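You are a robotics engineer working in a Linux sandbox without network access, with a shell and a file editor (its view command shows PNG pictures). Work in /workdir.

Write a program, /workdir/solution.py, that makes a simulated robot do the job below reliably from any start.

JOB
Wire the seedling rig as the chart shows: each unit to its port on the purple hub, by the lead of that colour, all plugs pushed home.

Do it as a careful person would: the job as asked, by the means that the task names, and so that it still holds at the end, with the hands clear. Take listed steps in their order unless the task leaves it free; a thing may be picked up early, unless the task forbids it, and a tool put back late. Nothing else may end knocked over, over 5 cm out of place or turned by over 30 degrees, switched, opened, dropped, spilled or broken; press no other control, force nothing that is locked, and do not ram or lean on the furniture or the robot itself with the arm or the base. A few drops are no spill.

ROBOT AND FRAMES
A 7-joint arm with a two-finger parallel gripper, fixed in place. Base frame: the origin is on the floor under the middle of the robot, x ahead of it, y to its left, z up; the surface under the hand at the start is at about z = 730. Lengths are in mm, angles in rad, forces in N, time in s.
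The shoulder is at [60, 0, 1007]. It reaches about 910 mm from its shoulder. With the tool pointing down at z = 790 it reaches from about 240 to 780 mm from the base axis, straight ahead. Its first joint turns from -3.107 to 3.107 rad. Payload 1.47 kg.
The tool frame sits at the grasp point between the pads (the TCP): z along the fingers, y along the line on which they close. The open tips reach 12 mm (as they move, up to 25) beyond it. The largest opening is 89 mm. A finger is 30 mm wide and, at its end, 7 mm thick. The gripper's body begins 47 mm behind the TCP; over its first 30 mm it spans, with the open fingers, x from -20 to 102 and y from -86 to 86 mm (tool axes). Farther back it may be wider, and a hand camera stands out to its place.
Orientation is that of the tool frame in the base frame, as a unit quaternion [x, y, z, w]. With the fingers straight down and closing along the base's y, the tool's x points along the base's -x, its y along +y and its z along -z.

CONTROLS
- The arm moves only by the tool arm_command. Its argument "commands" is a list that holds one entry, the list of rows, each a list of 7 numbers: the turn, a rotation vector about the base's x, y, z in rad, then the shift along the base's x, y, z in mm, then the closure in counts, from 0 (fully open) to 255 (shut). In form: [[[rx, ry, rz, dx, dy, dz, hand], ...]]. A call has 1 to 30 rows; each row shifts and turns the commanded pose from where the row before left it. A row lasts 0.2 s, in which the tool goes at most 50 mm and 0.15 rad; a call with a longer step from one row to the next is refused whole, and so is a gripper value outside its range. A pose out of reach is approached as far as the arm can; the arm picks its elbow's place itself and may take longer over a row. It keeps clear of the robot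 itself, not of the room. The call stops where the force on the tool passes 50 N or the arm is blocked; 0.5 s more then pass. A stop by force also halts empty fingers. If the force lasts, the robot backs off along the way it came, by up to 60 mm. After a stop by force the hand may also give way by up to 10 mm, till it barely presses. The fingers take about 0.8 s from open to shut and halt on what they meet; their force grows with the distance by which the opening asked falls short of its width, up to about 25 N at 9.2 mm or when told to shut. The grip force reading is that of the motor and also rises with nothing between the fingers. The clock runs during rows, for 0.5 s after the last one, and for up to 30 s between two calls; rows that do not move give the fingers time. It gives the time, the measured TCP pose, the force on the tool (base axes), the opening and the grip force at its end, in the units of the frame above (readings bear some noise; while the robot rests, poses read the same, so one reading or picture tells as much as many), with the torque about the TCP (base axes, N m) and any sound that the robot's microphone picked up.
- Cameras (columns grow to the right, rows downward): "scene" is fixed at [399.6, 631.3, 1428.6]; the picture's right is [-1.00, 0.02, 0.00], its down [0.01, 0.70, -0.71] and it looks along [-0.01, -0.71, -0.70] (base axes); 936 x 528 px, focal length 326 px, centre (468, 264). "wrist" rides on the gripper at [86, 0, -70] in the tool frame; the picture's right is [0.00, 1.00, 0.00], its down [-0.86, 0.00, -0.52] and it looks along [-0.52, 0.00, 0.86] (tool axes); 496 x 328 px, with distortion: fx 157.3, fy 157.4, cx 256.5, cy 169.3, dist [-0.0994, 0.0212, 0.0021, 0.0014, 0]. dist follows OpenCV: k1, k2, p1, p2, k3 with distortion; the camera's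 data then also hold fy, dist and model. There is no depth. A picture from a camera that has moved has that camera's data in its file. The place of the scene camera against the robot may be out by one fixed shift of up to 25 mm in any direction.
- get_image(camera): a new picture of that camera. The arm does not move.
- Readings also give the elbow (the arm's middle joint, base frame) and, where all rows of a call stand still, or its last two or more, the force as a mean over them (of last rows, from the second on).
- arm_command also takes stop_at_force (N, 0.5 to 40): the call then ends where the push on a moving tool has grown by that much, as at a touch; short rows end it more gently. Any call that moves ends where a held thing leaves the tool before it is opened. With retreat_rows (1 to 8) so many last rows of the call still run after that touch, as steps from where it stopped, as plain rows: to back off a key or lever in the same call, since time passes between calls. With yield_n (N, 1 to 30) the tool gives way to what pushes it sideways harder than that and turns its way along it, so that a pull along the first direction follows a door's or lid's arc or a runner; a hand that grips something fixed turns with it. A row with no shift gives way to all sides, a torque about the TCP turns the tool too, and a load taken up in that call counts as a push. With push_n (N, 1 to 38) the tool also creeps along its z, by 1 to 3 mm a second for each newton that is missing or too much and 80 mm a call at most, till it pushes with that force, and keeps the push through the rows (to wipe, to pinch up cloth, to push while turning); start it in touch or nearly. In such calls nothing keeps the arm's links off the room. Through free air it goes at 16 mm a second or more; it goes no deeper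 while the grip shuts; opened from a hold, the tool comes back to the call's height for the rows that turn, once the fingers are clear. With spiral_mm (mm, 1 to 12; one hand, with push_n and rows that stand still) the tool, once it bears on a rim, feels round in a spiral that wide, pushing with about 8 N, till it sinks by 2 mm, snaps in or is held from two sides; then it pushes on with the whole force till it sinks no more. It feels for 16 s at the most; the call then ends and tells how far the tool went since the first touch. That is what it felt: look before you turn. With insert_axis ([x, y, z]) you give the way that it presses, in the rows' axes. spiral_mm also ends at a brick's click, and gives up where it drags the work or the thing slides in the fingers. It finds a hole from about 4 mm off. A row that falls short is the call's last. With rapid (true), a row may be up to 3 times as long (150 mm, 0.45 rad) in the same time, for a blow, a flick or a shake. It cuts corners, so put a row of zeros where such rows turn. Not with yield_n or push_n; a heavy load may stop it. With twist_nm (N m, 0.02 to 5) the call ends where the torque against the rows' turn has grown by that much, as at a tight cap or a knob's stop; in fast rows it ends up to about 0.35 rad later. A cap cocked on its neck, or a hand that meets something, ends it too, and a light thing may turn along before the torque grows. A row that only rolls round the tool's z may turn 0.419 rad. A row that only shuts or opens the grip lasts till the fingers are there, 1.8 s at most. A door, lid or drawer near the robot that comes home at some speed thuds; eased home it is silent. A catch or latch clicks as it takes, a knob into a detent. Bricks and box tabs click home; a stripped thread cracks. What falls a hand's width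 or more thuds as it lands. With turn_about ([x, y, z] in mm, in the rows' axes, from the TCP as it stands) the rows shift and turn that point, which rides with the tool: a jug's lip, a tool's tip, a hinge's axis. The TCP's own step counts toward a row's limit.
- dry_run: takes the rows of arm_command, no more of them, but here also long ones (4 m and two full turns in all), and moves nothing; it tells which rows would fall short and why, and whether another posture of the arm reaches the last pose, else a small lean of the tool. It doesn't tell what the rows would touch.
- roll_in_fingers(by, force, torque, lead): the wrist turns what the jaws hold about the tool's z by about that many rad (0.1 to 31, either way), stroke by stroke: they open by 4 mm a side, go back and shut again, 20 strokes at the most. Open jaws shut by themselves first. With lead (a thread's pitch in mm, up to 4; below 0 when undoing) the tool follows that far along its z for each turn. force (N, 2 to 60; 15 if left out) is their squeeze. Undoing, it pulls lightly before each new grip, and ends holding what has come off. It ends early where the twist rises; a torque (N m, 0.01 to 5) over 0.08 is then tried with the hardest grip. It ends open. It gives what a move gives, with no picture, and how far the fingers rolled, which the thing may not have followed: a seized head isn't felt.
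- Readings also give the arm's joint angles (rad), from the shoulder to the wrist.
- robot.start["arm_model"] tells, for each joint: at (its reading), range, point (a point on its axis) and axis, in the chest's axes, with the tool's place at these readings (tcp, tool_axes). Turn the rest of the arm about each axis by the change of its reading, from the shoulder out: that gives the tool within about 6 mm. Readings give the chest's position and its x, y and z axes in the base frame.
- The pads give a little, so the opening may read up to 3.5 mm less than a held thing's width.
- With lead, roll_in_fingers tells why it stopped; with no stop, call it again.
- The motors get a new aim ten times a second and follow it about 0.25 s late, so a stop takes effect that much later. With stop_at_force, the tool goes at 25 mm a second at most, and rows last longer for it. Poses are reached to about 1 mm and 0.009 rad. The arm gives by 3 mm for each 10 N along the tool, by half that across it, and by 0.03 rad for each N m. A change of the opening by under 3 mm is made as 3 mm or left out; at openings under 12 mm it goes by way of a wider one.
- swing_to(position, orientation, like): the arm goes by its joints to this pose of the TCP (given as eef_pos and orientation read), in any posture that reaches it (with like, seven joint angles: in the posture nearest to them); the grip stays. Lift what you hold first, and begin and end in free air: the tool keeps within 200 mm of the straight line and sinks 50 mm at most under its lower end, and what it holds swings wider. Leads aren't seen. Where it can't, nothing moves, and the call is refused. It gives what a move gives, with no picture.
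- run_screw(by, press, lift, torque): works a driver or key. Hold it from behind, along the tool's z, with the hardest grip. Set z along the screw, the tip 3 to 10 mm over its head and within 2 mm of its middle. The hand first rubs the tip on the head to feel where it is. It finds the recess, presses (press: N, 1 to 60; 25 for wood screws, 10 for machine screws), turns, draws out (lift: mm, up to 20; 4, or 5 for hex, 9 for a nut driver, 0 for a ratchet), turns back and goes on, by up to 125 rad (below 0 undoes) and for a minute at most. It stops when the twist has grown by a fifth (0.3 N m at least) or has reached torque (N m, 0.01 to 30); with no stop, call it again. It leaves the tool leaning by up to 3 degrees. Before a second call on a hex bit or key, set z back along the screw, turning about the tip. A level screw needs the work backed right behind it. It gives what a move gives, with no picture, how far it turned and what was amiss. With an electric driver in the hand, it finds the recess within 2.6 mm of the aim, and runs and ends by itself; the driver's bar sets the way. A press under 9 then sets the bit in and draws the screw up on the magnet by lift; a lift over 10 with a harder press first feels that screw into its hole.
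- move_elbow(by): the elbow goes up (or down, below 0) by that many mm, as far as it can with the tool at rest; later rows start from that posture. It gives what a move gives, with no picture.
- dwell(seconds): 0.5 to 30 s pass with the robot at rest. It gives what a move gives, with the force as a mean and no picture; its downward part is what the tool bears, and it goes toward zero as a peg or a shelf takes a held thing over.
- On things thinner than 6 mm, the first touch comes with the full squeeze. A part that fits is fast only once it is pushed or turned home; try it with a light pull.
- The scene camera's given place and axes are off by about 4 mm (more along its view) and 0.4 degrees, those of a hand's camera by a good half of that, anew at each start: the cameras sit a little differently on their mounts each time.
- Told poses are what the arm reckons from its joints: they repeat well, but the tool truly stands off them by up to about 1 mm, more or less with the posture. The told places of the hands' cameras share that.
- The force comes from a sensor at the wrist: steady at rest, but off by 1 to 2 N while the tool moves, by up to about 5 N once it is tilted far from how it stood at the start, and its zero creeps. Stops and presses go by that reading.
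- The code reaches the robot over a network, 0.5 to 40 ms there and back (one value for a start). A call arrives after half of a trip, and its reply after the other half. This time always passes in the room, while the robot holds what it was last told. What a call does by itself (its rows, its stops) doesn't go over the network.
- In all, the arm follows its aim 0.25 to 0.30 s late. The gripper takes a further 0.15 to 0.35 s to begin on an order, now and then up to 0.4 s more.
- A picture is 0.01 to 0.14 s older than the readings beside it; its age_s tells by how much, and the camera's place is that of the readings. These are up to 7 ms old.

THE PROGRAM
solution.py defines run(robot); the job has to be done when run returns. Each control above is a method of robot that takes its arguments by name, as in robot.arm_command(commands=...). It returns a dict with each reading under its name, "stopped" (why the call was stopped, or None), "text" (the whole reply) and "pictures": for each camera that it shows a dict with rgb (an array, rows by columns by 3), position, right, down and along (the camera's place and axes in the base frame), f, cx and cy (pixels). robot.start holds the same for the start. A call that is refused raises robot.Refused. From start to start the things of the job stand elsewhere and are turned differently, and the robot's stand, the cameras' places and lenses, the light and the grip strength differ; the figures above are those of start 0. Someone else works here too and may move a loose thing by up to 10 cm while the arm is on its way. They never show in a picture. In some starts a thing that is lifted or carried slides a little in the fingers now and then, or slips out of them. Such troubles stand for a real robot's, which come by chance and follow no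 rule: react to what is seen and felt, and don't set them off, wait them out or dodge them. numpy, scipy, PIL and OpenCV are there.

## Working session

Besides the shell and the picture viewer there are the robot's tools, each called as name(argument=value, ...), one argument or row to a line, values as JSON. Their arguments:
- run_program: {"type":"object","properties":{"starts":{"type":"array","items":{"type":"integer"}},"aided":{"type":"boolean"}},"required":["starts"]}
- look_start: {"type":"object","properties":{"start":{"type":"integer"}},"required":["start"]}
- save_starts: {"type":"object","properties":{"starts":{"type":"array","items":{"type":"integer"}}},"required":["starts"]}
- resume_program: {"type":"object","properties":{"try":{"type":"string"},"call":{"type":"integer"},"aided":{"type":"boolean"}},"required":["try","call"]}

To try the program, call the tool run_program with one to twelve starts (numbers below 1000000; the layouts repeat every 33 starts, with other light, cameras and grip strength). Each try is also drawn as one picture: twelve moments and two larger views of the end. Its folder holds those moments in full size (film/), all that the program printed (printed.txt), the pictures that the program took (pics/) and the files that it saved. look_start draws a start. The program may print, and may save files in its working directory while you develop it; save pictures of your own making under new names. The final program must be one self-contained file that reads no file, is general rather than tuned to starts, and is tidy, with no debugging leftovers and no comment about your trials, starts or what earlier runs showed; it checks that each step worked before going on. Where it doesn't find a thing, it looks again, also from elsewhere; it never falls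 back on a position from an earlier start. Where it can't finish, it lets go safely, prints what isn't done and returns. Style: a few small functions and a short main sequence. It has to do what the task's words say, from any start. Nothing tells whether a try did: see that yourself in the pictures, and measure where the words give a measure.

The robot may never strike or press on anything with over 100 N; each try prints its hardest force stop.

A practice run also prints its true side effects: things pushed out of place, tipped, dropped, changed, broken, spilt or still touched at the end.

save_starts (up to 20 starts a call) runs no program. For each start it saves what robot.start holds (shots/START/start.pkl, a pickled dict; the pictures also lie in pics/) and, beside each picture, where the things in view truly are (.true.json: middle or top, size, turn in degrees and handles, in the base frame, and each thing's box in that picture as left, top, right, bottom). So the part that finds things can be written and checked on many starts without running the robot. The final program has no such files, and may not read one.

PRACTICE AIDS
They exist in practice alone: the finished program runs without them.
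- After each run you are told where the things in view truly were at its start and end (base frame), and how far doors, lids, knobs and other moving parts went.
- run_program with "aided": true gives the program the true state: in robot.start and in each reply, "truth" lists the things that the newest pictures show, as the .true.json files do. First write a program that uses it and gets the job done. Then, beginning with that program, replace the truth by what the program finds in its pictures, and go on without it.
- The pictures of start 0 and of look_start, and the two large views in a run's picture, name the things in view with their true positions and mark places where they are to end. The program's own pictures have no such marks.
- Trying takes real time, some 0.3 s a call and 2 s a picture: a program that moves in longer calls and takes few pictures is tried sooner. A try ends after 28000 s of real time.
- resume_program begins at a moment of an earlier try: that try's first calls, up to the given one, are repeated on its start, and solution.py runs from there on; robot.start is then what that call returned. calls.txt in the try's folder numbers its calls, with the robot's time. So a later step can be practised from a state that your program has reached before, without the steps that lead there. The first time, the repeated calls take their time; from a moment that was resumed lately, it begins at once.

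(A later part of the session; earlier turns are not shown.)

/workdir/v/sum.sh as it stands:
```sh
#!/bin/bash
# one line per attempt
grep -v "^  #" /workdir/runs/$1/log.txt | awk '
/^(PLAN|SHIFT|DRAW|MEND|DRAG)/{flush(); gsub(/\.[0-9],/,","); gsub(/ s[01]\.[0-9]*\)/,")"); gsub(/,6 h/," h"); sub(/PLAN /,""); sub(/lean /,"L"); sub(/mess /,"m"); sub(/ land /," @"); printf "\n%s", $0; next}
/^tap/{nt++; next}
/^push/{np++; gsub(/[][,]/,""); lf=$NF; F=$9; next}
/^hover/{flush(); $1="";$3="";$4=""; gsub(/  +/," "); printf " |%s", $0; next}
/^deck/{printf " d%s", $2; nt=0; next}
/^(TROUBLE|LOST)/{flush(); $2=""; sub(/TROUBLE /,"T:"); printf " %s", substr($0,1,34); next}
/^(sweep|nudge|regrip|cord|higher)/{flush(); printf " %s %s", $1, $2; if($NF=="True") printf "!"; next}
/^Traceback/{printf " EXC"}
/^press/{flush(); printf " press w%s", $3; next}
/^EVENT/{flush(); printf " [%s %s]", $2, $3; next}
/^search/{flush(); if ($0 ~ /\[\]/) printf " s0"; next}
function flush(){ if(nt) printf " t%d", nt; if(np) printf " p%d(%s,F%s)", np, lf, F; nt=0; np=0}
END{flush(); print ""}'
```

run_program(
  starts=[0,1,3,5,7,12,14,15,21,24,30,31],
  aided=true,
)

```text
start 0: the program ran to its end; ended at 923 s after 707 calls; force stops 0; side effects: none; picture: runs/016_start0/film.png
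truly, at the start (base frame, mm): red lead middle [614.0, 285.0, 732.0]; red plug middle [492.0, 302.0, 736.0], turned 91.0 degrees; red plug middle [493.0, 264.0, 736.0], turned 91.0 degrees; yellow lead middle [408.0, -264.0, 732.0]; yellow plug middle [344.0, -162.0, 736.0], turned 74.0 degrees; yellow plug middle [333.0, -198.0, 736.0], turned 74.0 degrees; blue lead middle [468.0, -472.0, 732.0]; blue plug middle [346.0, -454.0, 736.0], turned 91.0 degrees; blue plug middle [346.0, -492.0, 736.0], turned 91.0 degrees; green lead middle [428.0, 344.0, 732.0]; green plug middle [313.0, 386.0, 736.0], turned 77.0 degrees; green plug middle [304.0, 349.0, 736.0], turned 77.0 degrees; black lead middle [592.0, 491.0, 732.0]; black plug middle [477.0, 450.0, 736.0], turned 119.0 degrees; black plug middle [496.0, 417.0, 736.0], turned 119.0 degrees; white lead middle [485.0, -392.0, 732.0]
truly, at the end (base frame, mm): red lead middle [540.0, 59.0, 812.0]; red plug middle [544.0, 165.0, 781.0], turned -80.0 degrees; red plug middle [453.0, 7.0, 782.0], turned 57.0 degrees; yellow lead middle [481.0, 108.0, 787.0]; yellow plug middle [544.0, 93.0, 781.0], turned 112.0 degrees; yellow plug middle [453.0, 95.0, 781.0], turned 135.0 degrees; blue lead middle [520.0, 28.0, 798.0]; blue plug middle [453.0, -37.0, 782.0], turned 133.0 degrees; blue plug middle [544.0, 21.0, 783.0], turned 55.0 degrees; green lead middle [555.0, 26.0, 788.0]; green plug middle [453.0, 51.0, 782.0], turned 62.0 degrees; green plug middle [544.0, -51.0, 781.0], turned -88.0 degrees; black lead middle [474.0, -139.0, 803.0]; black plug middle [452.0, -125.0, 784.0], turned 164.0 degrees; black plug middle [544.0, -123.0, 783.0], turned 102.0 degrees; white lead middle [497.0, -125.0, 794.0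]
All twelve plugs are home.

start 1: the program ran to its end; ended at 1518 s after 1299 calls; force stops 0; side effects: none; picture: runs/016_start1/film.png
truly, at the start (base frame, mm): red lead middle [202.0, 557.0, 732.0]; red plug middle [186.0, 477.0, 736.0], turned 123.0 degrees; red plug middle [207.0, 446.0, 736.0], turned 123.0 degrees; yellow lead middle [535.0, 264.0, 738.0]; yellow plug middle [411.0, 278.0, 736.0], turned 102.0 degrees; yellow plug middle [419.0, 240.0, 736.0], turned 101.0 degrees; blue lead middle [689.0, 175.0, 732.0]; blue plug middle [634.0, 64.0, 736.0], turned 163.0 degrees; blue plug middle [671.0, 53.0, 736.0], turned 163.0 degrees; green lead middle [218.0, 610.0, 739.0]; green plug middle [123.0, 534.0, 736.0], turned 137.0 degrees; green plug middle [151.0, 509.0, 736.0], turned 137.0 degrees; black lead middle [112.0, 702.0, 732.0]; black plug middle [-9.0, 692.0, 736.0], turned 104.0 degrees; black plug middle [0.0, 656.0, 736.0], turned 104.0 degrees; white lead middle [589.0, 284.0, 732.0]
truly, at the end (base frame, mm): red lead middle [374.0, 541.0, 789.0]; red plug middle [386.0, 467.0, 781.0], turned 91.0 degrees; red plug middle [339.0, 643.0, 781.0], turned -8.0 degrees; yellow lead middle [354.0, 523.0, 790.0]; yellow plug middle [324.0, 529.0, 782.0], turned 116.0 degrees; yellow plug middle [390.0, 592.0, 782.0], turned 138.0 degrees; blue lead middle [369.0, 508.0, 816.0]; blue plug middle [440.0, 541.0, 781.0], turned 108.0 degrees; blue plug middle [417.0, 436.0, 781.0], turned 167.0 degrees; green lead middle [414.0, 473.0, 795.0]; green plug middle [355.0, 498.0, 784.0], turned 144.0 degrees; green plug middle [491.0, 490.0, 782.0], turned -143.0 degrees; black lead middle [476.0, 428.0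, 805.0]; black plug middle [479.0, 373.0, 783.0], turned -39.0 degrees; black plug middle [542.0, 439.0, 783.0], turned -62.0 degrees; white lead middle [551.0, 447.0, 787.0]
All twelve plugs are home.

start 3: the program ran to its end; ended at 1757 s after 1510 calls; force stops 0; side effects: none; picture: runs/016_start3/film.png
truly, at the start (base frame, mm): red lead middle [240.0, 573.0, 733.0]; red plug middle [174.0, 473.0, 736.0], turned 158.0 degrees; red plug middle [206.0, 452.0, 736.0], turned 156.0 degrees; yellow lead middle [618.0, 121.0, 732.0]; yellow plug middle [498.0, 96.0, 736.0], turned 111.0 degrees; yellow plug middle [511.0, 60.0, 736.0], turned 111.0 degrees; blue lead middle [826.0, 28.0, 734.0]; blue plug middle [701.0, 8.0, 736.0], turned 106.0 degrees; blue plug middle [719.0, -25.0, 736.0], turned 103.0 degrees; green lead middle [162.0, 574.0, 734.0]; green plug middle [54.0, 509.0, 736.0], turned 128.0 degrees; green plug middle [81.0, 485.0, 736.0], turned 129.0 degrees; black lead middle [127.0, 708.0, 732.0]; black plug middle [58.0, 608.0, 736.0], turned 155.0 degrees; black plug middle [93.0, 591.0, 736.0], turned 155.0 degrees; white lead middle [739.0, 4.0, 732.0]
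truly, at the end (base frame, mm): red lead middle [378.0, 428.0, 789.0]; red plug middle [374.0, 537.0, 781.0], turned -3.0 degrees; red plug middle [422.0, 360.0, 782.0], turned 99.0 degrees; yellow lead middle [381.0, 441.0, 805.0]; yellow plug middle [359.0, 423.0, 781.0], turned 164.0 degrees; yellow plug middle [425.0, 486.0, 781.0], turned -27.0 degrees; blue lead middle [440.0, 361.0, 795.0]; blue plug middle [476.0, 435.0, 781.0], turned -30.0 degrees; blue plug middle [453.0, 329.0, 784.0], turned 117.0 degrees; green lead middle [446.0, 369.0, 792.0]; green plug middle [390.0, 391.0, 781.0], turned 179.0 degrees; green plug middle [527.0, 384.0, 781.0], turned -53.0 degrees; black lead middle [489.0, 337.0, 807.0]; black plug middle [578.0, 333.0, 783.0], turned 160.0 degrees; black plug middle [514.0, 269.0, 784.0], turned 176.0 degrees; white lead middle [532.0, 313.0, 790.0]
All twelve plugs are home.

start 5: the program ran to its end; ended at 1664 s after 1304 calls; force stops 0; side effects: none; picture: runs/016_start5/film.png
truly, at the start (base frame, mm): red lead middle [228.0, 482.0, 732.0]; red plug middle [154.0, 418.0, 736.0], turned 100.0 degrees; red plug middle [161.0, 381.0, 736.0], turned 100.0 degrees; yellow lead middle [641.0, 127.0, 733.0]; yellow plug middle [529.0, 77.0, 736.0], turned 122.0 degrees; yellow plug middle [549.0, 45.0, 736.0], turned 123.0 degrees; blue lead middle [683.0, 70.0, 733.0]; blue plug middle [641.0, -51.0, 736.0], turned 169.0 degrees; blue plug middle [682.0, -48.0, 736.0], turned 166.0 degrees; green lead middle [238.0, 640.0, 733.0]; green plug middle [136.0, 571.0, 736.0], turned 132.0 degrees; green plug middle [163.0, 542.0, 736.0], turned 133.0 degrees; black lead middle [108.0, 562.0,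 732.0]; black plug middle [12.0, 489.0, 736.0], turned 136.0 degrees; black plug middle [40.0, 463.0, 736.0], turned 136.0 degrees; white lead middle [746.0, 59.0, 734.0]
truly, at the end (base frame, mm): red lead middle [373.0, 455.0, 814.0]; red plug middle [386.0, 325.0, 781.0], turned 101.0 degrees; red plug middle [339.0, 501.0, 781.0], turned 150.0 degrees; yellow lead middle [328.0, 466.0, 794.0]; yellow plug middle [324.0, 388.0, 782.0], turned 180.0 degrees; yellow plug middle [390.0, 450.0, 781.0], turned -22.0 degrees; blue lead middle [401.0, 382.0, 796.0]; blue plug middle [440.0, 400.0, 782.0], turned -24.0 degrees; blue plug middle [417.0, 294.0, 781.0], turned 167.0 degrees; green lead middle [462.0, 377.0, 800.0]; green plug middle [491.0, 348.0, 781.0], turned 123.0 degrees; green plug middle [355.0, 357.0, 782.0], turned 106.0 degrees; black lead middle [556.0, 242.0, 793.0]; black plug middle [542.0, 298.0, 783.0], turned -73.0 degrees; black plug middle [479.0, 231.0, 783.0], turned 107.0 degrees; white lead middle [495.0, 250.0, 791.0]
All twelve plugs are home.

start 7: the program ran to its end; ended at 1378 s after 1161 calls; force stops 0; side effects: none; picture: runs/016_start7/film.png
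truly, at the start (base frame, mm): red lead middle [219.0, 482.0, 733.0]; red plug middle [156.0, 375.0, 736.0], turned 158.0 degrees; red plug middle [192.0, 362.0, 736.0], turned 159.0 degrees; yellow lead middle [738.0, 147.0, 734.0]; yellow plug middle [628.0, 92.0, 736.0], turned 124.0 degrees; yellow plug middle [650.0, 61.0, 736.0], turned 128.0 degrees; blue lead middle [760.0, 67.0, 732.0]; blue plug middle [726.0, -52.0, 736.0], turned 170.0 degrees; blue plug middle [763.0, -56.0, 736.0], turned 175.0 degrees; green lead middle [283.0, 567.0, 732.0]; green plug middle [164.0, 535.0, 736.0], turned 115.0 degrees; green plug middle [180.0, 501.0, 736.0], turned 118.0 degrees; black lead middle [159.0, 598.0, 732.0]; black plug middle [72.0, 514.0, 736.0], turned 143.0 degrees; black plug middle [102.0, 491.0, 736.0], turned 143.0 degrees; white lead middle [592.0, 92.0, 741.0]
truly, at the end (base frame, mm): red lead middle [458.0, 410.0, 803.0]; red plug middle [374.0, 466.0, 786.0], turned 92.0 degrees; yellow lead middle [430.0, 333.0, 800.0]; yellow plug middle [425.0, 415.0, 782.0], turned 95.0 degrees; yellow plug middle [359.0, 352.0, 782.0], turned 92.0 degrees; blue lead middle [452.0, 268.0, 804.0]; blue plug middle [453.0, 259.0, 781.0], turned 138.0 degrees; blue plug middle [476.0, 364.0, 782.0], turned 145.0 degrees; green lead middle [430.0, 319.0, 808.0]; green plug middle [390.0, 321.0, 782.0], turned 111.0 degrees; green plug middle [527.0, 313.0, 781.0], turned -6.0 degrees; black lead middle [595.0, 195.0, 792.0]; black plug middle [578.0, 262.0, 783.0], turned 54.0 degrees; black plug middle [514.0, 196.0, 784.0], turned -69.0 degrees; white lead middle [529.0, 184.0, 768.0]; white plug middle [649.0, 124.0, 737.0], turned 134.0 degrees
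Not home: SOIL, FAN

start 12: the program ran to its end; ended at 1079 s after 819 calls; force stops 0; side effects: none; picture: runs/016_start12/film.png
truly, at the start (base frame, mm): red lead middle [191.0, 448.0, 732.0]; red plug middle [156.0, 332.0, 736.0], turned 167.0 degrees; red plug middle [193.0, 323.0, 736.0], turned 167.0 degrees; yellow lead middle [508.0, 184.0, 752.0]; yellow plug middle [467.0, 84.0, 736.0], turned 155.0 degrees; yellow plug middle [501.0, 68.0, 736.0], turned 155.0 degrees; blue lead middle [608.0, 42.0, 732.0]; blue plug middle [564.0, -74.0, 736.0], turned 169.0 degrees; blue plug middle [602.0, -81.0, 736.0], turned 168.0 degrees; green lead middle [152.0, 570.0, 732.0]; green plug middle [63.0, 485.0, 736.0], turned 142.0 degrees; green plug middle [93.0, 462.0, 736.0], turned 142.0 degrees; black lead middle [116.0, 665.0, 732.0]; black plug middle [9.0, 608.0, 736.0], turned 127.0 degrees; black plug middle [32.0, 577.0, 736.0], turned 127.0 degrees; white lead middle [646.0, 105.0, 734.0]
truly, at the end (base frame, mm): red lead middle [414.0, 450.0, 794.0]; red plug middle [339.0, 501.0, 781.0], turned 154.0 degrees; red plug middle [386.0, 325.0, 781.0], turned 161.0 degrees; yellow lead middle [341.0, 409.0, 786.0]; yellow plug middle [390.0, 451.0, 781.0], turned -58.0 degrees; yellow plug middle [324.0, 387.0, 781.0], turned 71.0 degrees; blue lead middle [405.0, 366.0, 810.0]; blue plug middle [417.0, 294.0, 781.0], turned 161.0 degrees; blue plug middle [441.0, 399.0, 781.0], turned 128.0 degrees; green lead middle [463.0, 378.0, 798.0]; green plug middle [491.0, 348.0, 781.0], turned 139.0 degrees; green plug middle [355.0, 356.0, 781.0], turned 110.0 degrees; black lead middle [491.0, 260.0, 799.0]; black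 plug middle [479.0, 231.0, 783.0], turned -111.0 degrees; black plug middle [542.0, 298.0, 784.0], turned -51.0 degrees; white lead middle [508.0, 258.0, 796.0]
All twelve plugs are home.

start 14: the program ran to its end; ended at 786 s after 607 calls; force stops 0; side effects: none; picture: runs/016_start14/film.png
truly, at the start (base frame, mm): red lead middle [395.0, 68.0, 732.0]; red plug middle [335.0, 35.0, 736.0], turned 59.0 degrees; red plug middle [315.0, 2.0, 736.0], turned 59.0 degrees; yellow lead middle [439.0, -370.0, 740.0]; yellow plug middle [321.0, -355.0, 736.0], turned 92.0 degrees; yellow plug middle [323.0, -393.0, 736.0], turned 92.0 degrees; blue lead middle [438.0, -621.0, 732.0]; blue plug middle [316.0, -602.0, 736.0], turned 90.0 degrees; blue plug middle [316.0, -640.0, 736.0], turned 90.0 degrees; green lead middle [450.0, 190.0, 732.0]; green plug middle [329.0, 162.0, 736.0], turned 112.0 degrees; green plug middle [343.0, 127.0, 736.0], turned 112.0 degrees; black lead middle [584.0, 341.0, 732.0]; black plug middle [464.0, 328.0, 736.0], turned 105.0 degrees; black plug middle [474.0, 291.0, 736.0], turned 105.0 degrees; white lead middle [469.0, -473.0, 732.0]
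truly, at the end (base frame, mm): red lead middle [492.0, -88.0, 784.0]; red plug middle [453.0, -143.0, 781.0], turned 49.0 degrees; red plug middle [544.0, 15.0, 781.0], turned -72.0 degrees; yellow lead middle [496.0, -52.0, 793.0]; yellow plug middle [544.0, -57.0, 781.0], turned -126.0 degrees; yellow plug middle [453.0, -55.0, 781.0], turned 102.0 degrees; blue lead middle [487.0, -115.0, 798.0]; blue plug middle [453.0, -187.0, 782.0], turned 126.0 degrees; blue plug middle [544.0, -129.0, 781.0], turned 125.0 degrees; green lead middle [557.0, -128.0, 774.0]; green plug middle [453.0, -99.0, 781.0], turned 58.0 degrees; green plug middle [544.0, -201.0, 781.0], turned -81.0 degrees; black lead middle [486.0, -290.0, 799.0]; black plug middle [544.0, -273.0, 783.0], turned -168.0 degrees; black plug middle [453.0, -275.0, 783.0], turned 58.0 degrees; white lead middle [486.0, -246.0, 797.0]
All twelve plugs are home.

start 15: the program ran to its end; ended at 1917 s after 1365 calls; force stops 0; side effects: none; picture: runs/016_start15/film.png
truly, at the start (base frame, mm): red lead middle [117.0, 541.0, 733.0]; red plug middle [77.0, 424.0, 736.0], turned 168.0 degrees; red plug middle [114.0, 418.0, 736.0], turned 170.0 degrees; yellow lead middle [514.0, 150.0, 732.0]; yellow plug middle [408.0, 83.0, 736.0], turned 148.0 degrees; yellow plug middle [440.0, 63.0, 736.0], turned 148.0 degrees; blue lead middle [721.0, 17.0, 732.0]; blue plug middle [610.0, -36.0, 736.0], turned 125.0 degrees; blue plug middle [632.0, -68.0, 736.0], turned 125.0 degrees; green lead middle [77.0, 587.0, 733.0]; green plug middle [-17.0, 504.0, 736.0], turned 139.0 degrees; green plug middle [13.0, 484.0, 736.0], turned 143.0 degrees; black lead middle [182.0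, 624.0, 732.0]; black plug middle [84.0, 554.0, 736.0], turned 135.0 degrees; black plug middle [111.0, 527.0, 736.0], turned 136.0 degrees; white lead middle [659.0, 124.0, 732.0]
truly, at the end (base frame, mm): red lead middle [383.0, 469.0, 802.0]; red plug middle [303.0, 537.0, 781.0], turned 15.0 degrees; red plug middle [351.0, 361.0, 781.0], turned 157.0 degrees; yellow lead middle [275.0, 458.0, 805.0]; yellow plug middle [288.0, 423.0, 782.0], turned 179.0 degrees; yellow plug middle [354.0, 486.0, 782.0], turned 36.0 degrees; blue lead middle [401.0, 362.0, 806.0]; blue plug middle [405.0, 435.0, 781.0], turned -118.0 degrees; blue plug middle [382.0, 329.0, 781.0], turned 154.0 degrees; green lead middle [419.0, 414.0, 795.0]; green plug middle [320.0, 392.0, 781.0], turned 94.0 degrees; green plug middle [456.0, 384.0, 781.0], turned -23.0 degrees; black lead middle [474.0, 279.0, 806.0]; black plug middle [507.0, 333.0, 783.0], turned -50.0 degrees; black plug middle [444.0, 267.0, 784.0], turned 12.0 degrees; white lead middle [498.0, 294.0, 787.0]
All twelve plugs are home.

start 21: the program ran to its end; ended at 1170 s after 918 calls; force stops 0; side effects: none; picture: runs/016_start21/film.png
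truly, at the start (base frame, mm): red lead middle [343.0, 346.0, 761.0]; red plug middle [227.0, 336.0, 736.0], turned 110.0 degrees; red plug middle [239.0, 301.0, 736.0], turned 110.0 degrees; yellow lead middle [738.0, 195.0, 732.0]; yellow plug middle [656.0, 105.0, 736.0], turned 154.0 degrees; yellow plug middle [690.0, 88.0, 736.0], turned 154.0 degrees; blue lead middle [688.0, -32.0, 732.0]; blue plug middle [628.0, -140.0, 736.0], turned 160.0 degrees; blue plug middle [663.0, -153.0, 736.0], turned 160.0 degrees; green lead middle [253.0, 478.0, 732.0]; green plug middle [139.0, 430.0, 736.0], turned 122.0 degrees; green plug middle [159.0, 398.0, 736.0], turned 122.0 degrees; black lead middle [163.0, 589.0, 732.0]; black plug middle [68.0, 514.0, 736.0], turned 138.0 degrees; black plug middle [96.0, 488.0, 736.0], turned 138.0 degrees; white lead middle [644.0, 39.0, 733.0]
truly, at the end (base frame, mm): red lead middle [422.0, 355.0, 801.0]; red plug middle [421.0, 290.0, 782.0], turned 112.0 degrees; red plug middle [374.0, 466.0, 781.0], turned -155.0 degrees; yellow lead middle [385.0, 363.0, 795.0]; yellow plug middle [359.0, 352.0, 782.0], turned 173.0 degrees; yellow plug middle [425.0, 415.0, 781.0], turned -36.0 degrees; blue lead middle [427.0, 344.0, 805.0]; blue plug middle [452.0, 258.0, 784.0], turned 177.0 degrees; blue plug middle [476.0, 364.0, 781.0], turned 165.0 degrees; green lead middle [486.0, 298.0, 787.0]; green plug middle [390.0, 321.0, 781.0], turned 55.0 degrees; green plug middle [527.0, 313.0, 781.0], turned 141.0 degrees; black lead middle [544.0, 199.0, 792.0]; black plug middle [514.0, 196.0, 784.0], turned -176.0 degrees; black plug middle [578.0, 262.0, 783.0], turned 123.0 degrees; white lead middle [509.0, 218.0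, 797.0]
All twelve plugs are home.

start 24: the program ran to its end; ended at 970 s after 723 calls; force stops 0; side effects: none; picture: runs/016_start24/film.png
truly, at the start (base frame, mm): red lead middle [326.0, 449.0, 741.0]; red plug middle [213.0, 442.0, 736.0], turned 103.0 degrees; red plug middle [222.0, 405.0, 736.0], turned 103.0 degrees; yellow lead middle [649.0, 126.0, 732.0]; yellow plug middle [533.0, 80.0, 736.0], turned 133.0 degrees; yellow plug middle [559.0, 52.0, 736.0], turned 133.0 degrees; blue lead middle [735.0, 32.0, 734.0]; blue plug middle [693.0, -84.0, 736.0], turned 172.0 degrees; blue plug middle [728.0, -90.0, 736.0], turned 167.0 degrees; green lead middle [269.0, 551.0, 732.0]; green plug middle [156.0, 501.0, 736.0], turned 123.0 degrees; green plug middle [177.0, 469.0, 736.0], turned 123.0 degrees; black lead middle [306.0, 696.0, 732.0]; black plug middle [188.0, 667.0, 736.0], turned 113.0 degrees; black plug middle [203.0, 632.0, 736.0], turned 113.0 degrees; white lead middle [726.0, 12.0, 734.0]
truly, at the end (base frame, mm): red lead middle [507.0, 422.0, 794.0]; red plug middle [457.0, 325.0, 781.0], turned 153.0 degrees; red plug middle [427.0, 511.0, 779.0], turned -128.0 degrees; yellow lead middle [408.0, 418.0, 797.0]; yellow plug middle [394.0, 387.0, 781.0], turned 168.0 degrees; yellow plug middle [460.0, 450.0, 781.0], turned -4.0 degrees; blue lead middle [526.0, 315.0, 816.0]; blue plug middle [488.0, 294.0, 781.0], turned 16.0 degrees; blue plug middle [511.0, 399.0, 781.0], turned -53.0 degrees; green lead middle [463.0, 347.0, 796.0]; green plug middle [426.0, 356.0, 781.0], turned 157.0 degrees; green plug middle [562.0, 348.0, 782.0], turned -22.0 degrees; black lead middle [621.0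, 234.0, 795.0]; black plug middle [612.0, 297.0, 783.0], turned -68.0 degrees; black plug middle [549.0, 232.0, 784.0], turned 112.0 degrees; white lead middle [597.0, 316.0, 808.0]
Not home: SOIL

start 30: the program ran to its end; ended at 812 s after 623 calls; force stops 0; side effects: none; picture: runs/016_start30/film.png
truly, at the start (base frame, mm): red lead middle [192.0, 525.0, 732.0]; red plug middle [175.0, 451.0, 736.0], turned 110.0 degrees; red plug middle [188.0, 416.0, 736.0], turned 110.0 degrees; yellow lead middle [564.0, 182.0, 733.0]; yellow plug middle [446.0, 148.0, 736.0], turned 113.0 degrees; yellow plug middle [462.0, 114.0, 736.0], turned 117.0 degrees; blue lead middle [802.0, 192.0, 732.0]; blue plug middle [723.0, 97.0, 736.0], turned 149.0 degrees; blue plug middle [755.0, 78.0, 736.0], turned 149.0 degrees; green lead middle [102.0, 650.0, 733.0]; green plug middle [46.0, 540.0, 736.0], turned 165.0 degrees; green plug middle [83.0, 528.0, 736.0], turned 156.0 degrees; black lead middle [124.0, 651.0, 734.0]; black plug middle [3.0, 627.0, 736.0], turned 110.0 degrees; black plug middle [23.0, 585.0, 736.0], turned 111.0 degrees; white lead middle [623.0, 159.0, 733.0]
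truly, at the end (base frame, mm): red lead middle [372.0, 514.0, 791.0]; red plug middle [386.0, 396.0, 781.0], turned 115.0 degrees; red plug middle [339.0, 572.0, 781.0], turned 120.0 degrees; yellow lead middle [374.0, 488.0, 788.0]; yellow plug middle [390.0, 521.0, 781.0], turned -72.0 degrees; yellow plug middle [324.0, 458.0, 781.0], turned 157.0 degrees; blue lead middle [432.0, 467.0, 803.0]; blue plug middle [417.0, 365.0, 781.0], turned 170.0 degrees; blue plug middle [440.0, 470.0, 781.0], turned 137.0 degrees; green lead middle [465.0, 448.0, 807.0]; green plug middle [491.0, 419.0, 781.0], turned 125.0 degrees; green plug middle [355.0, 427.0, 781.0], turned 113.0 degrees; black lead middle [566.0, 312.0, 800.0]; black plug middle [479.0, 302.0, 783.0], turned 152.0 degrees; black plug middle [542.0, 368.0, 783.0], turned 115.0 degrees; white lead middle [506.0, 353.0, 802.0]
All twelve plugs are home.

start 31: the program ran to its end; ended at 1120 s after 918 calls; force stops 0; side effects: none; picture: runs/016_start31/film.png
truly, at the start (base frame, mm): red lead middle [177.0, 508.0, 734.0]; red plug middle [92.0, 430.0, 736.0], turned 125.0 degrees; red plug middle [113.0, 399.0, 736.0], turned 125.0 degrees; yellow lead middle [488.0, 138.0, 732.0]; yellow plug middle [388.0, 177.0, 736.0], turned 140.0 degrees; yellow plug middle [417.0, 153.0, 736.0], turned 140.0 degrees; blue lead middle [810.0, 115.0, 732.0]; blue plug middle [700.0, 58.0, 736.0], turned 126.0 degrees; blue plug middle [723.0, 27.0, 736.0], turned 126.0 degrees; green lead middle [148.0, 523.0, 732.0]; green plug middle [31.0, 485.0, 736.0], turned 117.0 degrees; green plug middle [48.0, 451.0, 736.0], turned 117.0 degrees; black lead middle [59.0, 696.0,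 732.0]; black plug middle [-37.0, 622.0, 736.0], turned 137.0 degrees; black plug middle [-9.0, 596.0, 736.0], turned 137.0 degrees; white lead middle [534.0, 107.0, 733.0]
truly, at the end (base frame, mm): red lead middle [299.0, 426.0, 796.0]; red plug middle [303.0, 537.0, 781.0], turned -25.0 degrees; yellow lead middle [309.0, 437.0, 796.0]; yellow plug middle [288.0, 423.0, 782.0], turned -174.0 degrees; yellow plug middle [354.0, 486.0, 781.0], turned 155.0 degrees; blue lead middle [338.0, 395.0, 823.0]; blue plug middle [382.0, 329.0, 781.0], turned 177.0 degrees; blue plug middle [405.0, 435.0, 781.0], turned -4.0 degrees; green lead middle [378.0, 398.0, 802.0]; green plug middle [456.0, 384.0, 781.0], turned -5.0 degrees; green plug middle [320.0, 392.0, 781.0], turned 113.0 degrees; black lead middle [469.0, 300.0, 790.0]; black plug middle [507.0, 333.0, 783.0], turned -37.0 degrees; black plug middle [443.0, 267.0, 785.0], turned 104.0 degrees; white lead middle [456.0, 275.0, 788.0]; white plug middle [413.0, 298.0, 783.0], turned 173.0 degrees
All twelve plugs are home.
```

```bash
cd /workdir; cat > v/bad.sh <<'E'
#!/bin/bash
# only the attempts that were not clean
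for r in "$@"; do echo "== $r"; v/sum.sh $r | awk '{n=gsub(/\|/,"|")} NF&&(/sweep|T:|MEND|DRAG|DRAW|EXC|LOST|thud|stopped|press/ || n>1){print}' | sed -E 's/err\(a([-0-9.]+) b[-0-9.]+ z[-0-9.]+ (tilt[0-9]+) dir[-0-9.]+\)/\2/g; s/\[#[0-9]+ /[/g; s/ m0\.0 / /; s/regrip /rg/g; s/nudge /n/g; s/( s0){3,}/ s0+/g' | cut -c1-${W:-420}; done
E
chmod +x v/bad.sh; v/bad.sh 016_start{0,1,3,5,7}
```

```text
== 016_start0
yellow A (-116,-184 h2.87) L52 @-150.0 | 21 tilt1 d-1.5 t1 p14(5.6,F16.6) [snap] p1(1.7,F10.4) LOST 
DRAW OUT yellow A -150.0 True higher -0.3 [pop] | 24 tilt0 d0.1 t1 p16(6.3,F14.7) [snap] p1(2.3,F9.4)
black P2 (-130,389 h-2.18) L52 @150.0 T: the arm can't bring the plug th [thud]
== 016_start1
red SOIL (-130,-219 h2.96) L52 m0.12 @0 T: something lies under the finger
SHIFT red SOIL (-128,-221 h2.88) L17 m0.17 T: something lies under the finger LOST 
DRAW OUT red C 282.0 True higher 0.8 [pop] | 18 tilt0 d1.2 t1 p17(6.1,F14.2) [snap] p1(2.0,F9.4)
red SOIL (-87,272 h0.76) L58 m0.15 @0 T: something lies under the finger
green B (-137,255 h-3.12) L38 @326.0 | 40 tilt1 d-0.3 t1 p19(4.4,F20.2) n2.9 rg12.0 p13(4.7,F21.4) | 41 tilt2 d-0.2 sweep 10 t1 p20(3.4,F21.2) n2.5 rg12.0 p11(5.2,F20.2) | 42 tilt2 d-0.2 sweep 13 t1 p19(5.8,F22.4) n2.7 rg12.0 p10(3.2,F12.5) [snap] p1(3.0,F14.3)
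green TANK (-86,408 h2.10) L58 m0.12 @0 T: something lies under the finger
green TANK (-133,336 h1.90) L58 @0 T: something lies under the finger LOST 
DRAW OUT green B 326.0 True higher 1.8 [pop] | 51 tilt1 d1.5 t1 p21(2.1,F17.4) [snap] p1(2.0,F19.8) n3.4 rg12.0 [pop] | 52 tilt1 d-0.3 sweep 10! t1 p25(3.5,F20.4) n3.1 rg12.0 p16(5.6,F22.2) | 53 tilt6 d-2.1 sweep 13! t17 p24(8.5,F20.5) n2.3 rg11.7 p17(5.7,F21.9) | 54 tilt1 d4.0 sweep 16 t11 p20(8.1,F22.2) n3.5 rg11.7 p17(5.8,F20.8)
MEND B press w7.3 p15(6.6,F17.6) [snap] p1(6.1,F17.5)
black P2 (-138,428 h2.61) L45 @150.0 T: the arm can't bring the plug th s0
== 016_start3
red SOIL (-94,266 h2.07) L52 m0.09 @0 T: something lies under the finger
yellow A (-128,-222 h2.71) L58 @-150.0 | 23 tilt1 d-1.7 t1 p18(3.4,F17.5) [snap] p1(2.8,F19.0) n3.7 rg12.0 [pop] | 24 tilt0 d0.7 sweep 10! t1 p13(6.0,F14.6) [snap] p1(1.9,F10.1) LOST 
DRAW OUT yellow A -150.0 True higher 0.1 [pop] | 27 tilt0 d-0.2 t1 p22(4.0,F21.4) n2.8 rg12.0 p16(5.9,F23.1) | 28 tilt1 d0.5 sweep 10 t3 p23(4.0,F13.9) [snap] p1(3.3,F16.9) n4.2 rg12.0 [pop] | 29 tilt1 d-1.4 sweep 13! t3 p17(5.9,F15.2) [snap] p1(3.2,F8.7)
yellow LIGHT (-111,-116 h-1.94) L52 @0 | 32 tilt1 d-0.2 t1 p18(5.4,F14.9) [snap] p1(1.4,F10.9) s0+ LOST 
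DRAG green 44 (-58,254 h2.36) cord 2.9
blue D (-129,-119 h1.33) L58 @238.0 | 68 tilt3 d0.6 t1 p20(3.5,F20.3) n3.1 rg12.0 p13(5.5,F21.7) | 69 tilt5 d-0.4 sweep 10 t1 p19(6.5,F20.4) n2.5 rg12.0 p15(3.1,F20.8) | 70 tilt1 d0.3 sweep 13! t1 p18(4.0,F21.3) n2.7 rg12.0 p13(5.3,F21.1) | 71 tilt6 d0.2 sweep 16! t2 p17(8.5,F21.1) n3.0 rg12.0 p14(4.1,F21.2)
MEND D press w6.8 p13(9.0,F16.7) [snap] p1(8.4,F17.9)
black PUMP (-161,88 h2.03) L58 @0 | 88 tilt2 d-1.1 t5 p19(3.9,F18.8) [snap] p1(1.2,F17.8) n1.7 [pop] T: the pin is not in the hole
MEND P2 press w6.1 p21(10.5,F30.5)
MEND AIR
MEND D press w6.5 p20(8.9,F30.8)
MEND FAN
MEND P1 press w5.5 p22(11.8,F31.8)
MEND TANK
MEND B press w5.5 p19(10.4,F31.2)
MEND LIGHT
MEND A press w5.5 p23(9.1,F31.5)
MEND SOIL
MEND C press w2.9 p19(13.2,F30.7)
black PUMP (-120,74 h1.61) L58 @0 | 91 tilt14 d1.6 t14 p26(6.5,F20.4) n1.7 T: the pin is not in the hole
== 016_start5
yellow A (-70,-255 h2.92) L52 @-150.0 | 19 tilt1 d-0.7 t1 p14(5.9,F13.6) [snap] p1(2.1,F8.1) s0+ LOST 
DRAW OUT yellow A -150.0 True higher 0.3 [pop] | 25 tilt1 d0.4 t1 p15(6.3,F13.6) [snap] p1(2.4,F8.4) LOST 
DRAW OUT yellow A -150.0 True higher -0.1 [pop] | 28 tilt1 d0.3 t3 p14(6.3,F14.9) [snap] p1(3.0,F8.3)
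green TANK (-88,-277 h-1.92) L52 @0 | 41 tilt2 d-1.1 t1 p19(3.7,F16.6) [snap] p1(2.5,F16.7) n3.9 rg12.0 [pop] | 42 tilt2 d0.4 sweep 10 t1 p18(5.8,F19.7) [snap] p1(1.5,F14.0) s0
black P2 (-146,364 h-3.12) L58 @150.0 | 65 tilt1 d-0.2 t1 p12(6.2,F14.1) [snap] p1(2.5,F8.4) s0+ LOST 
DRAW OUT black P2 150.0 True higher -0.2 [pop] | 71 tilt2 d0.7 t3 p17(4.5,F20.9) n3.2 rg12.0 p14(5.7,F20.8) | 72 tilt1 d0.5 sweep 10 t3 p19(6.2,F14.2) [snap] p1(2.4,F9.0) s0+ LOST 
DRAW OUT black P2 150.0 True higher 0.3 [pop] | 78 tilt1 d0.5 t2 p20(4.5,F20.9) n3.0 rg12.0 p16(5.7,F22.3) | 79 tilt1 d0.6 sweep 10! t5 p20(4.4,F21.5) n3.9 rg12.0 p6(6.0,F6.2) [snap] p1(5.7,F9.8) LOST 
DRAW OUT black P2 150.0 True higher 0.2 [pop] | 82 tilt2 d1.9 t5 p14(6.4,F13.6) [snap] p1(2.4,F8.6) LOST 
DRAW OUT black P2 150.0 True higher 0.4 [pop] | 85 tilt1 d0.6 t3 p23(3.6,F20.3) n3.0 rg12.0 p13(5.5,F21.0) | 86 tilt1 d0.6 sweep 10 t7 p14(6.4,F14.8) [snap] p1(3.0,F9.7) LOST 
DRAW OUT black P2 150.0 True higher -0.5 [pop] | 89 tilt1 d0.7 t1 p18(4.6,F21.4) n3.5 rg12.0 p15(5.7,F21.3) | 90 tilt1 d0.6 sweep 10 t3 p19(4.1,F20.7) n3.4 rg12.0 p6(6.3,F7.9) [snap] p1(5.8,F8.3) LOST 
DRAW OUT black P2 150.0 True higher 0.5 [pop] | 93 tilt1 d1.5 t3 p11(6.7,F14.0) [snap] p1(2.5,F8.0)
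== 016_start7
red SOIL (-118,327 h2.22) L58 @0 | 14 tilt7 d1.6 t2 p19(7.8,F20.5) n3.2 rg11.9 p14(4.4,F21.4) | 15 tilt4 d2.5 sweep 10 t1 p16(8.7,F20.0) n3.4 rg11.9 p14(5.0,F20.3) | 16 tilt6 d2.9 sweep 13 t1 p19(8.5,F20.3) n2.8 rg11.9 p15(4.8,F20.8) | 17 tilt5 d3.3 sweep 16! t1 p19(8.8,F21.4) n2.9 rg11.9 p15(4.3,F21.9)
MEND SOIL
MEND SOIL
MEND SOIL
MEND SOIL
MEND SOIL
MEND SOIL
MEND SOIL
white FAN (-107,244 h1.90) L52 m0.01 @0 | 43 tilt2 d2.1 t2 p22(2.9,F20.9) n1.7 T: the pin is not in the hole
MEND SOIL
white FAN (-106,230 h2.83) L52 m0.02 @0 | 46 tilt18 d4.0 t5 p42(4.9,F20.2) n4.6 rg0.0 T: the plug did not stay in the so
MEND FAN
MEND SOIL
MEND FAN
MEND SOIL
blue AIR (-86,-249 h-1.90) L52 @0 T: something lies under the finger
MEND FAN
MEND SOIL
MEND FAN
MEND SOIL
blue AIR (-153,-238 h-2.20) L52 @0 T: something lies under the finger
MEND FAN
MEND SOIL LOST 
DRAW OUT blue D 238.0 True higher 0.2 [pop] | 60 tilt2 d0.1 t7 p15(5.8,F15.6) [snap] p1(2.1,F8.9)
MEND FAN
MEND SOIL
MEND FAN
MEND SOIL
black P2 (-89,427 h-2.99) L45 @150.0 T: the arm can't bring the plug th
MEND FAN
MEND SOIL
MEND FAN
MEND SOIL
MEND FAN
MEND SOIL
DRAW OUT red SOIL -260.0 False T: the hand can't get at the socke
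MEND FAN
MEND SOIL
DRAW OUT white FAN -260.0 False T: the hand can't get at the socke
MEND FAN
MEND SOIL
DRAW OUT red SOIL -260.0 False T: the hand can't get at the socke
MEND FAN
MEND SOIL
DRAW OUT white FAN -260.0 False T: the hand can't get at the socke
MEND FAN
MEND SOIL
```

```bash
cd /workdir && v/bad.sh 016_start{12,14,15,21,24,30,31} | awk '!/^MEND [A-Z0-9]*$/'
```

```text
== 016_start12
red SOIL (-135,336 h2.16) L58 m0.12 @0 T: something lies under the finger
yellow A (-97,-239 h-2.79) L52 @-150.0 | 23 tilt4 d-0.0 t10 p44(0.1,F20.5) n-0.1 T: the pin is not in the hole
green TANK (-103,-271 h-1.96) L52 @0 | 38 tilt2 d1.9 t1 p20(3.4,F17.5) [snap] p1(2.4,F17.5) n3.7 rg11.9 [pop] | 39 tilt3 d-1.4 sweep 10 t1 p17(5.8,F15.7) [snap] p1(1.9,F10.0)
white P1 (-95,-330 h-2.86) L58 m0.17 @194.0 T: something lies under the finger
white P1 (-81,-365 h-2.97) L52 m0.25 @194.0 T: something lies under the finger
blue AIR (-126,297 h2.07) L52 m0.01 @0 | 61 tilt1 d1.1 t1 p15(3.4,F13.8) [snap] p1(3.2,F16.0) n4.8 rg11.9 [pop] | 62 tilt2 d-0.9 sweep 10 t1 p14(5.9,F14.1) [snap] p1(2.3,F7.7)
black P2 (-66,487 h3.01) L30 @150.0 T: the arm can't bring the plug th
== 016_start14
blue D (-130,-120 h2.14) L52 @238.0 | 45 tilt1 d-0.1 t1 p19(0.8,F23.3) n3.8 rg12.0 p9(5.3,F20.8) | 46 tilt0 d0.3 sweep 10 t1 p12(6.3,F13.0) [snap] p1(3.3,F8.1)
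== 016_start15
white FAN (-58,281 h1.69) L52 m0.06 @0 | 42  d-0.1 t4 p30(5.7,F20.7) n2.4 rg12.0 p13(5.9,F20.5) | 43  d5.0 T: the plug sits wrong in the fing [thud] s0+ LOST 
DRAW OUT white P1 194.0 True higher 1.5 [pop] [stopped] T: the lead was lost or caught on  s0+ LOST 
DRAG white 57 (-114,44 h-1.83) cord 2.9 s0+ LOST 
DRAG white 67 (-96,-146 h0.79) cord 2.4 s0+
white P1 (-118,141 h-3.12) L38 m0.08 @194.0 | 74  d-0.4 t1 p12(6.3,F14.6) [snap] p1(2.9,F11.9) s0+ LOST 
DRAW OUT white P1 -326.0 True higher -0.3 [pop] | 80  d0.3 t6 p15(6.1,F14.6) [snap] p1(2.2,F10.7)
white FAN (-91,-265 h0.77) L58 m0.03 @0 | 83  d0.1 t26 p44(-0.1,F14.6) n0.5 T: the pin is not in the hole
white FAN (-113,-270 h0.94) L58 m0.03 @0 T: something lies under the finger LOST 
DRAW OUT white P1 194.0 True higher -0.1 [pop] | 88  d0.6 t6 p14(6.5,F14.8) [snap] p1(2.3,F9.4)
black P2 (-69,239 h-0.50) L58 @150.0 T: the fingers did not shut on the s0+ LOST 
DRAG black 114 (-9,189,18 h-0.79) cord 2.9 T: the lead was lost or caught on  s0+
black P2 (-107,241 h2.03) L52 m0.13 @150.0 T: the plug doesn't lie where it d s0+ LOST 
DRAG black 128 (-81,194 h2.09) cord 2.4
black P2 (-129,-165 h-1.18) L58 @-370.0 | 132 tilt10 d-3.3 t17 p36(-0.5,F11.5) n0.6 T: the pin is not in the hole
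white FAN (-153,-275 h-1.55) L58 m0.06 @0 | 149  d5.0 T: the plug sits wrong in the fing
== 016_start21
green TANK (-125,-265 h-2.31) L52 m0.43 @0 T: something lies under the finger
SHIFT green TANK (-126,-264 h-2.27) L17 m0.37 T: something lies under the finger LOST 
DRAW OUT green B 326.0 True higher 1.8 [pop] | 40 tilt1 d-0.4 t1 p17(6.0,F15.2) [snap] p1(2.2,F9.6)
white FAN (-131,230 h2.18) L52 @0 | 51  d-3.8 t23 p46(-0.7,F17.2) n-0.6 T: the pin is not in the hole
black P2 (-91,429 h-3.07) L52 @150.0 T: the arm can't bring the plug th
== 016_start24
red SOIL (-134,276 h1.90) L52 @0 | 14 tilt11 d0.2 t2 p21(5.6,F21.0) n2.1 rg0.0 T: the plug did not stay in the so
white FAN (-112,255 h2.18) L52 m0.28 @0 T: something lies under the finger
MEND SOIL s0
DRAW OUT red SOIL -260.0 False T: the hand can't get at the socke
DRAW OUT red SOIL -260.0 False T: the hand can't get at the socke
== 016_start30
red C (-108,209 h2.71) L38 @282.0 | 11 tilt1 d-0.9 t1 p14(5.5,F15.2) [snap] p1(2.2,F15.6) n3.8 rg12.1 [pop] | 12 tilt2 d-1.9 sweep 10 t1 p13(5.7,F14.2) [snap] p1(1.9,F7.7)
== 016_start31
green B (-148,299 h2.83) L58 @326.0 | 29 tilt3 d0.9 t1 p22(0.5,F20.2) n4.4 rg12.0 p12(5.6,F24.0) | 30 tilt4 d-0.1 sweep 10 t1 p18(7.8,F21.5) n4.6 rg12.0 p13(4.2,F20.7) | 31 tilt5 d2.0 sweep 13 t2 p20(9.0,F20.5) n4.2 rg12.0 p13(4.6,F21.7) | 32 tilt6 d2.5 sweep 16 t1 p17(8.8,F22.8) n4.4 rg12.0 p12(4.4,F21.7)
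MEND B press w7.2 p10(10.2,F15.5) [snap] p1(6.2,F10.9)
blue AIR (-102,313 h2.07) L52 m0.03 @0 | 57 tilt3 d0.0 t1 p23(0.7,F22.5) n4.3 rg11.6 p17(5.4,F22.9) T: the hand is not where it was se
```

```bash
cd /workdir && for s in 0 1 3 5 7 12 14 15 21 24 30 31; do awk -v s=$s '/^(PLAN|SHIFT)/{p=$1" "$2" "$3" L"$8" m"$10} /^close/{c=$0} /^  #.* pic wrist/{pic=$4} /^touch/{t=$0} /under the fingers/{print s,pic,p,substr(c,7),t}' runs/016_start$s/log.txt; done | cut -c1-170; grep -h "^touch" runs/016_start*/log.txt | awk '{gsub(/[][,]/,""); printf "%d\n", ($4+10.5)}' | sort -n | uniq -c | awk '{printf "%d:%d ", $2-10,$1}'
```

```text
1 13 PLAN red SOIL L52 m0.12 (-131.0,-219.9,6 h2.94 s0.98) true(-132.0,-220.6,7.0 h2.97 tilt85) touch [0.06, 0.23, 4.36]
1 15 SHIFT red SOIL L17 m0.17 (-126.1,-221.4,6 h2.90 s0.96) true(-129.9,-221.4,7.0 h2.91 tilt83) touch [0.6, 0.26, 6.79]
1 20 PLAN red SOIL L58 m0.15 (-87.1,272.5,6 h0.74 s0.98) true(-85.8,272.8,7.0 h0.71 tilt82) touch [-0.14, 0.47, 2.74]
1 44 PLAN green TANK L58 m0.12 (-85.4,407.9,6 h2.12 s0.97) true(-86.2,409.3,6.0 h2.13 tilt90) touch [-0.77, 0.25, 2.54]
1 48 PLAN green TANK L58 m0.0 (-132.3,335.9,6 h1.90 s0.97) true(-132.3,336.6,6.0 h1.90 tilt90) touch [10.13, 0.61, 10.94]
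3 13 PLAN red SOIL L52 m0.09 (-94.1,265.8,6 h2.07 s0.98) true(-94.7,269.1,6.0 h-1.07 tilt90) touch [0.01, 0.03, 1.6]
7 53 PLAN blue AIR L52 m0.0 (-88.1,-250.0,6 h-1.90 s0.97) true(-88.3,-253.5,6.0 h1.26 tilt90) touch [0.25, -0.15, 2.44]
7 57 PLAN blue AIR L52 m0.0 (-155.0,-238.0,6 h-2.20 s0.97) true(-155.5,-241.4,6.0 h0.94 tilt90) touch [6.35, -0.83, 2.34]
12 13 PLAN red SOIL L58 m0.12 (-134.6,338.1,6 h2.14 s0.99) true(-134.4,338.6,8.1 h2.01 tilt79) touch [0.17, 0.46, 2.06]
12 42 PLAN white P1 L58 m0.17 (-96.3,-330.4,6 h-2.88 s0.89) true(-94.5,-331.0,6.1 h-2.86 tilt90) touch [0.44, 0.11, 1.26]
12 44 PLAN white P1 L52 m0.25 (-81.6,-364.9,6 h-2.99 s0.85) true(-79.0,-366.4,6.1 h-2.99 tilt89) touch [0.63, -0.19, 1.38]
15 85 PLAN white FAN L58 m0.03 (-113.0,-270.7,6 h0.96 s0.75)  touch [0.18, 0.24, 2.35]
21 35 PLAN green TANK L52 m0.43 (-126.0,-263.8,6 h-2.25 s0.98) true(-126.7,-264.0,13.0 h-2.18 tilt71) touch [-0.13, -0.59, 10.99]
21 37 SHIFT green TANK L17 m0.37 (-124.2,-262.2,6 h-2.27 s0.96) true(-127.4,-264.7,12.0 h-2.20 tilt70) touch [-0.09, -0.18, 11.02]
24 39 PLAN white FAN L52 m0.28 (-112.9,255.7,6 h2.16 s0.94)  touch [0.47, -0.24, 2.55]
-2:11 -1:132 0:56 1:2 2:7 3:6 4:1 7:1 11:3 
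```

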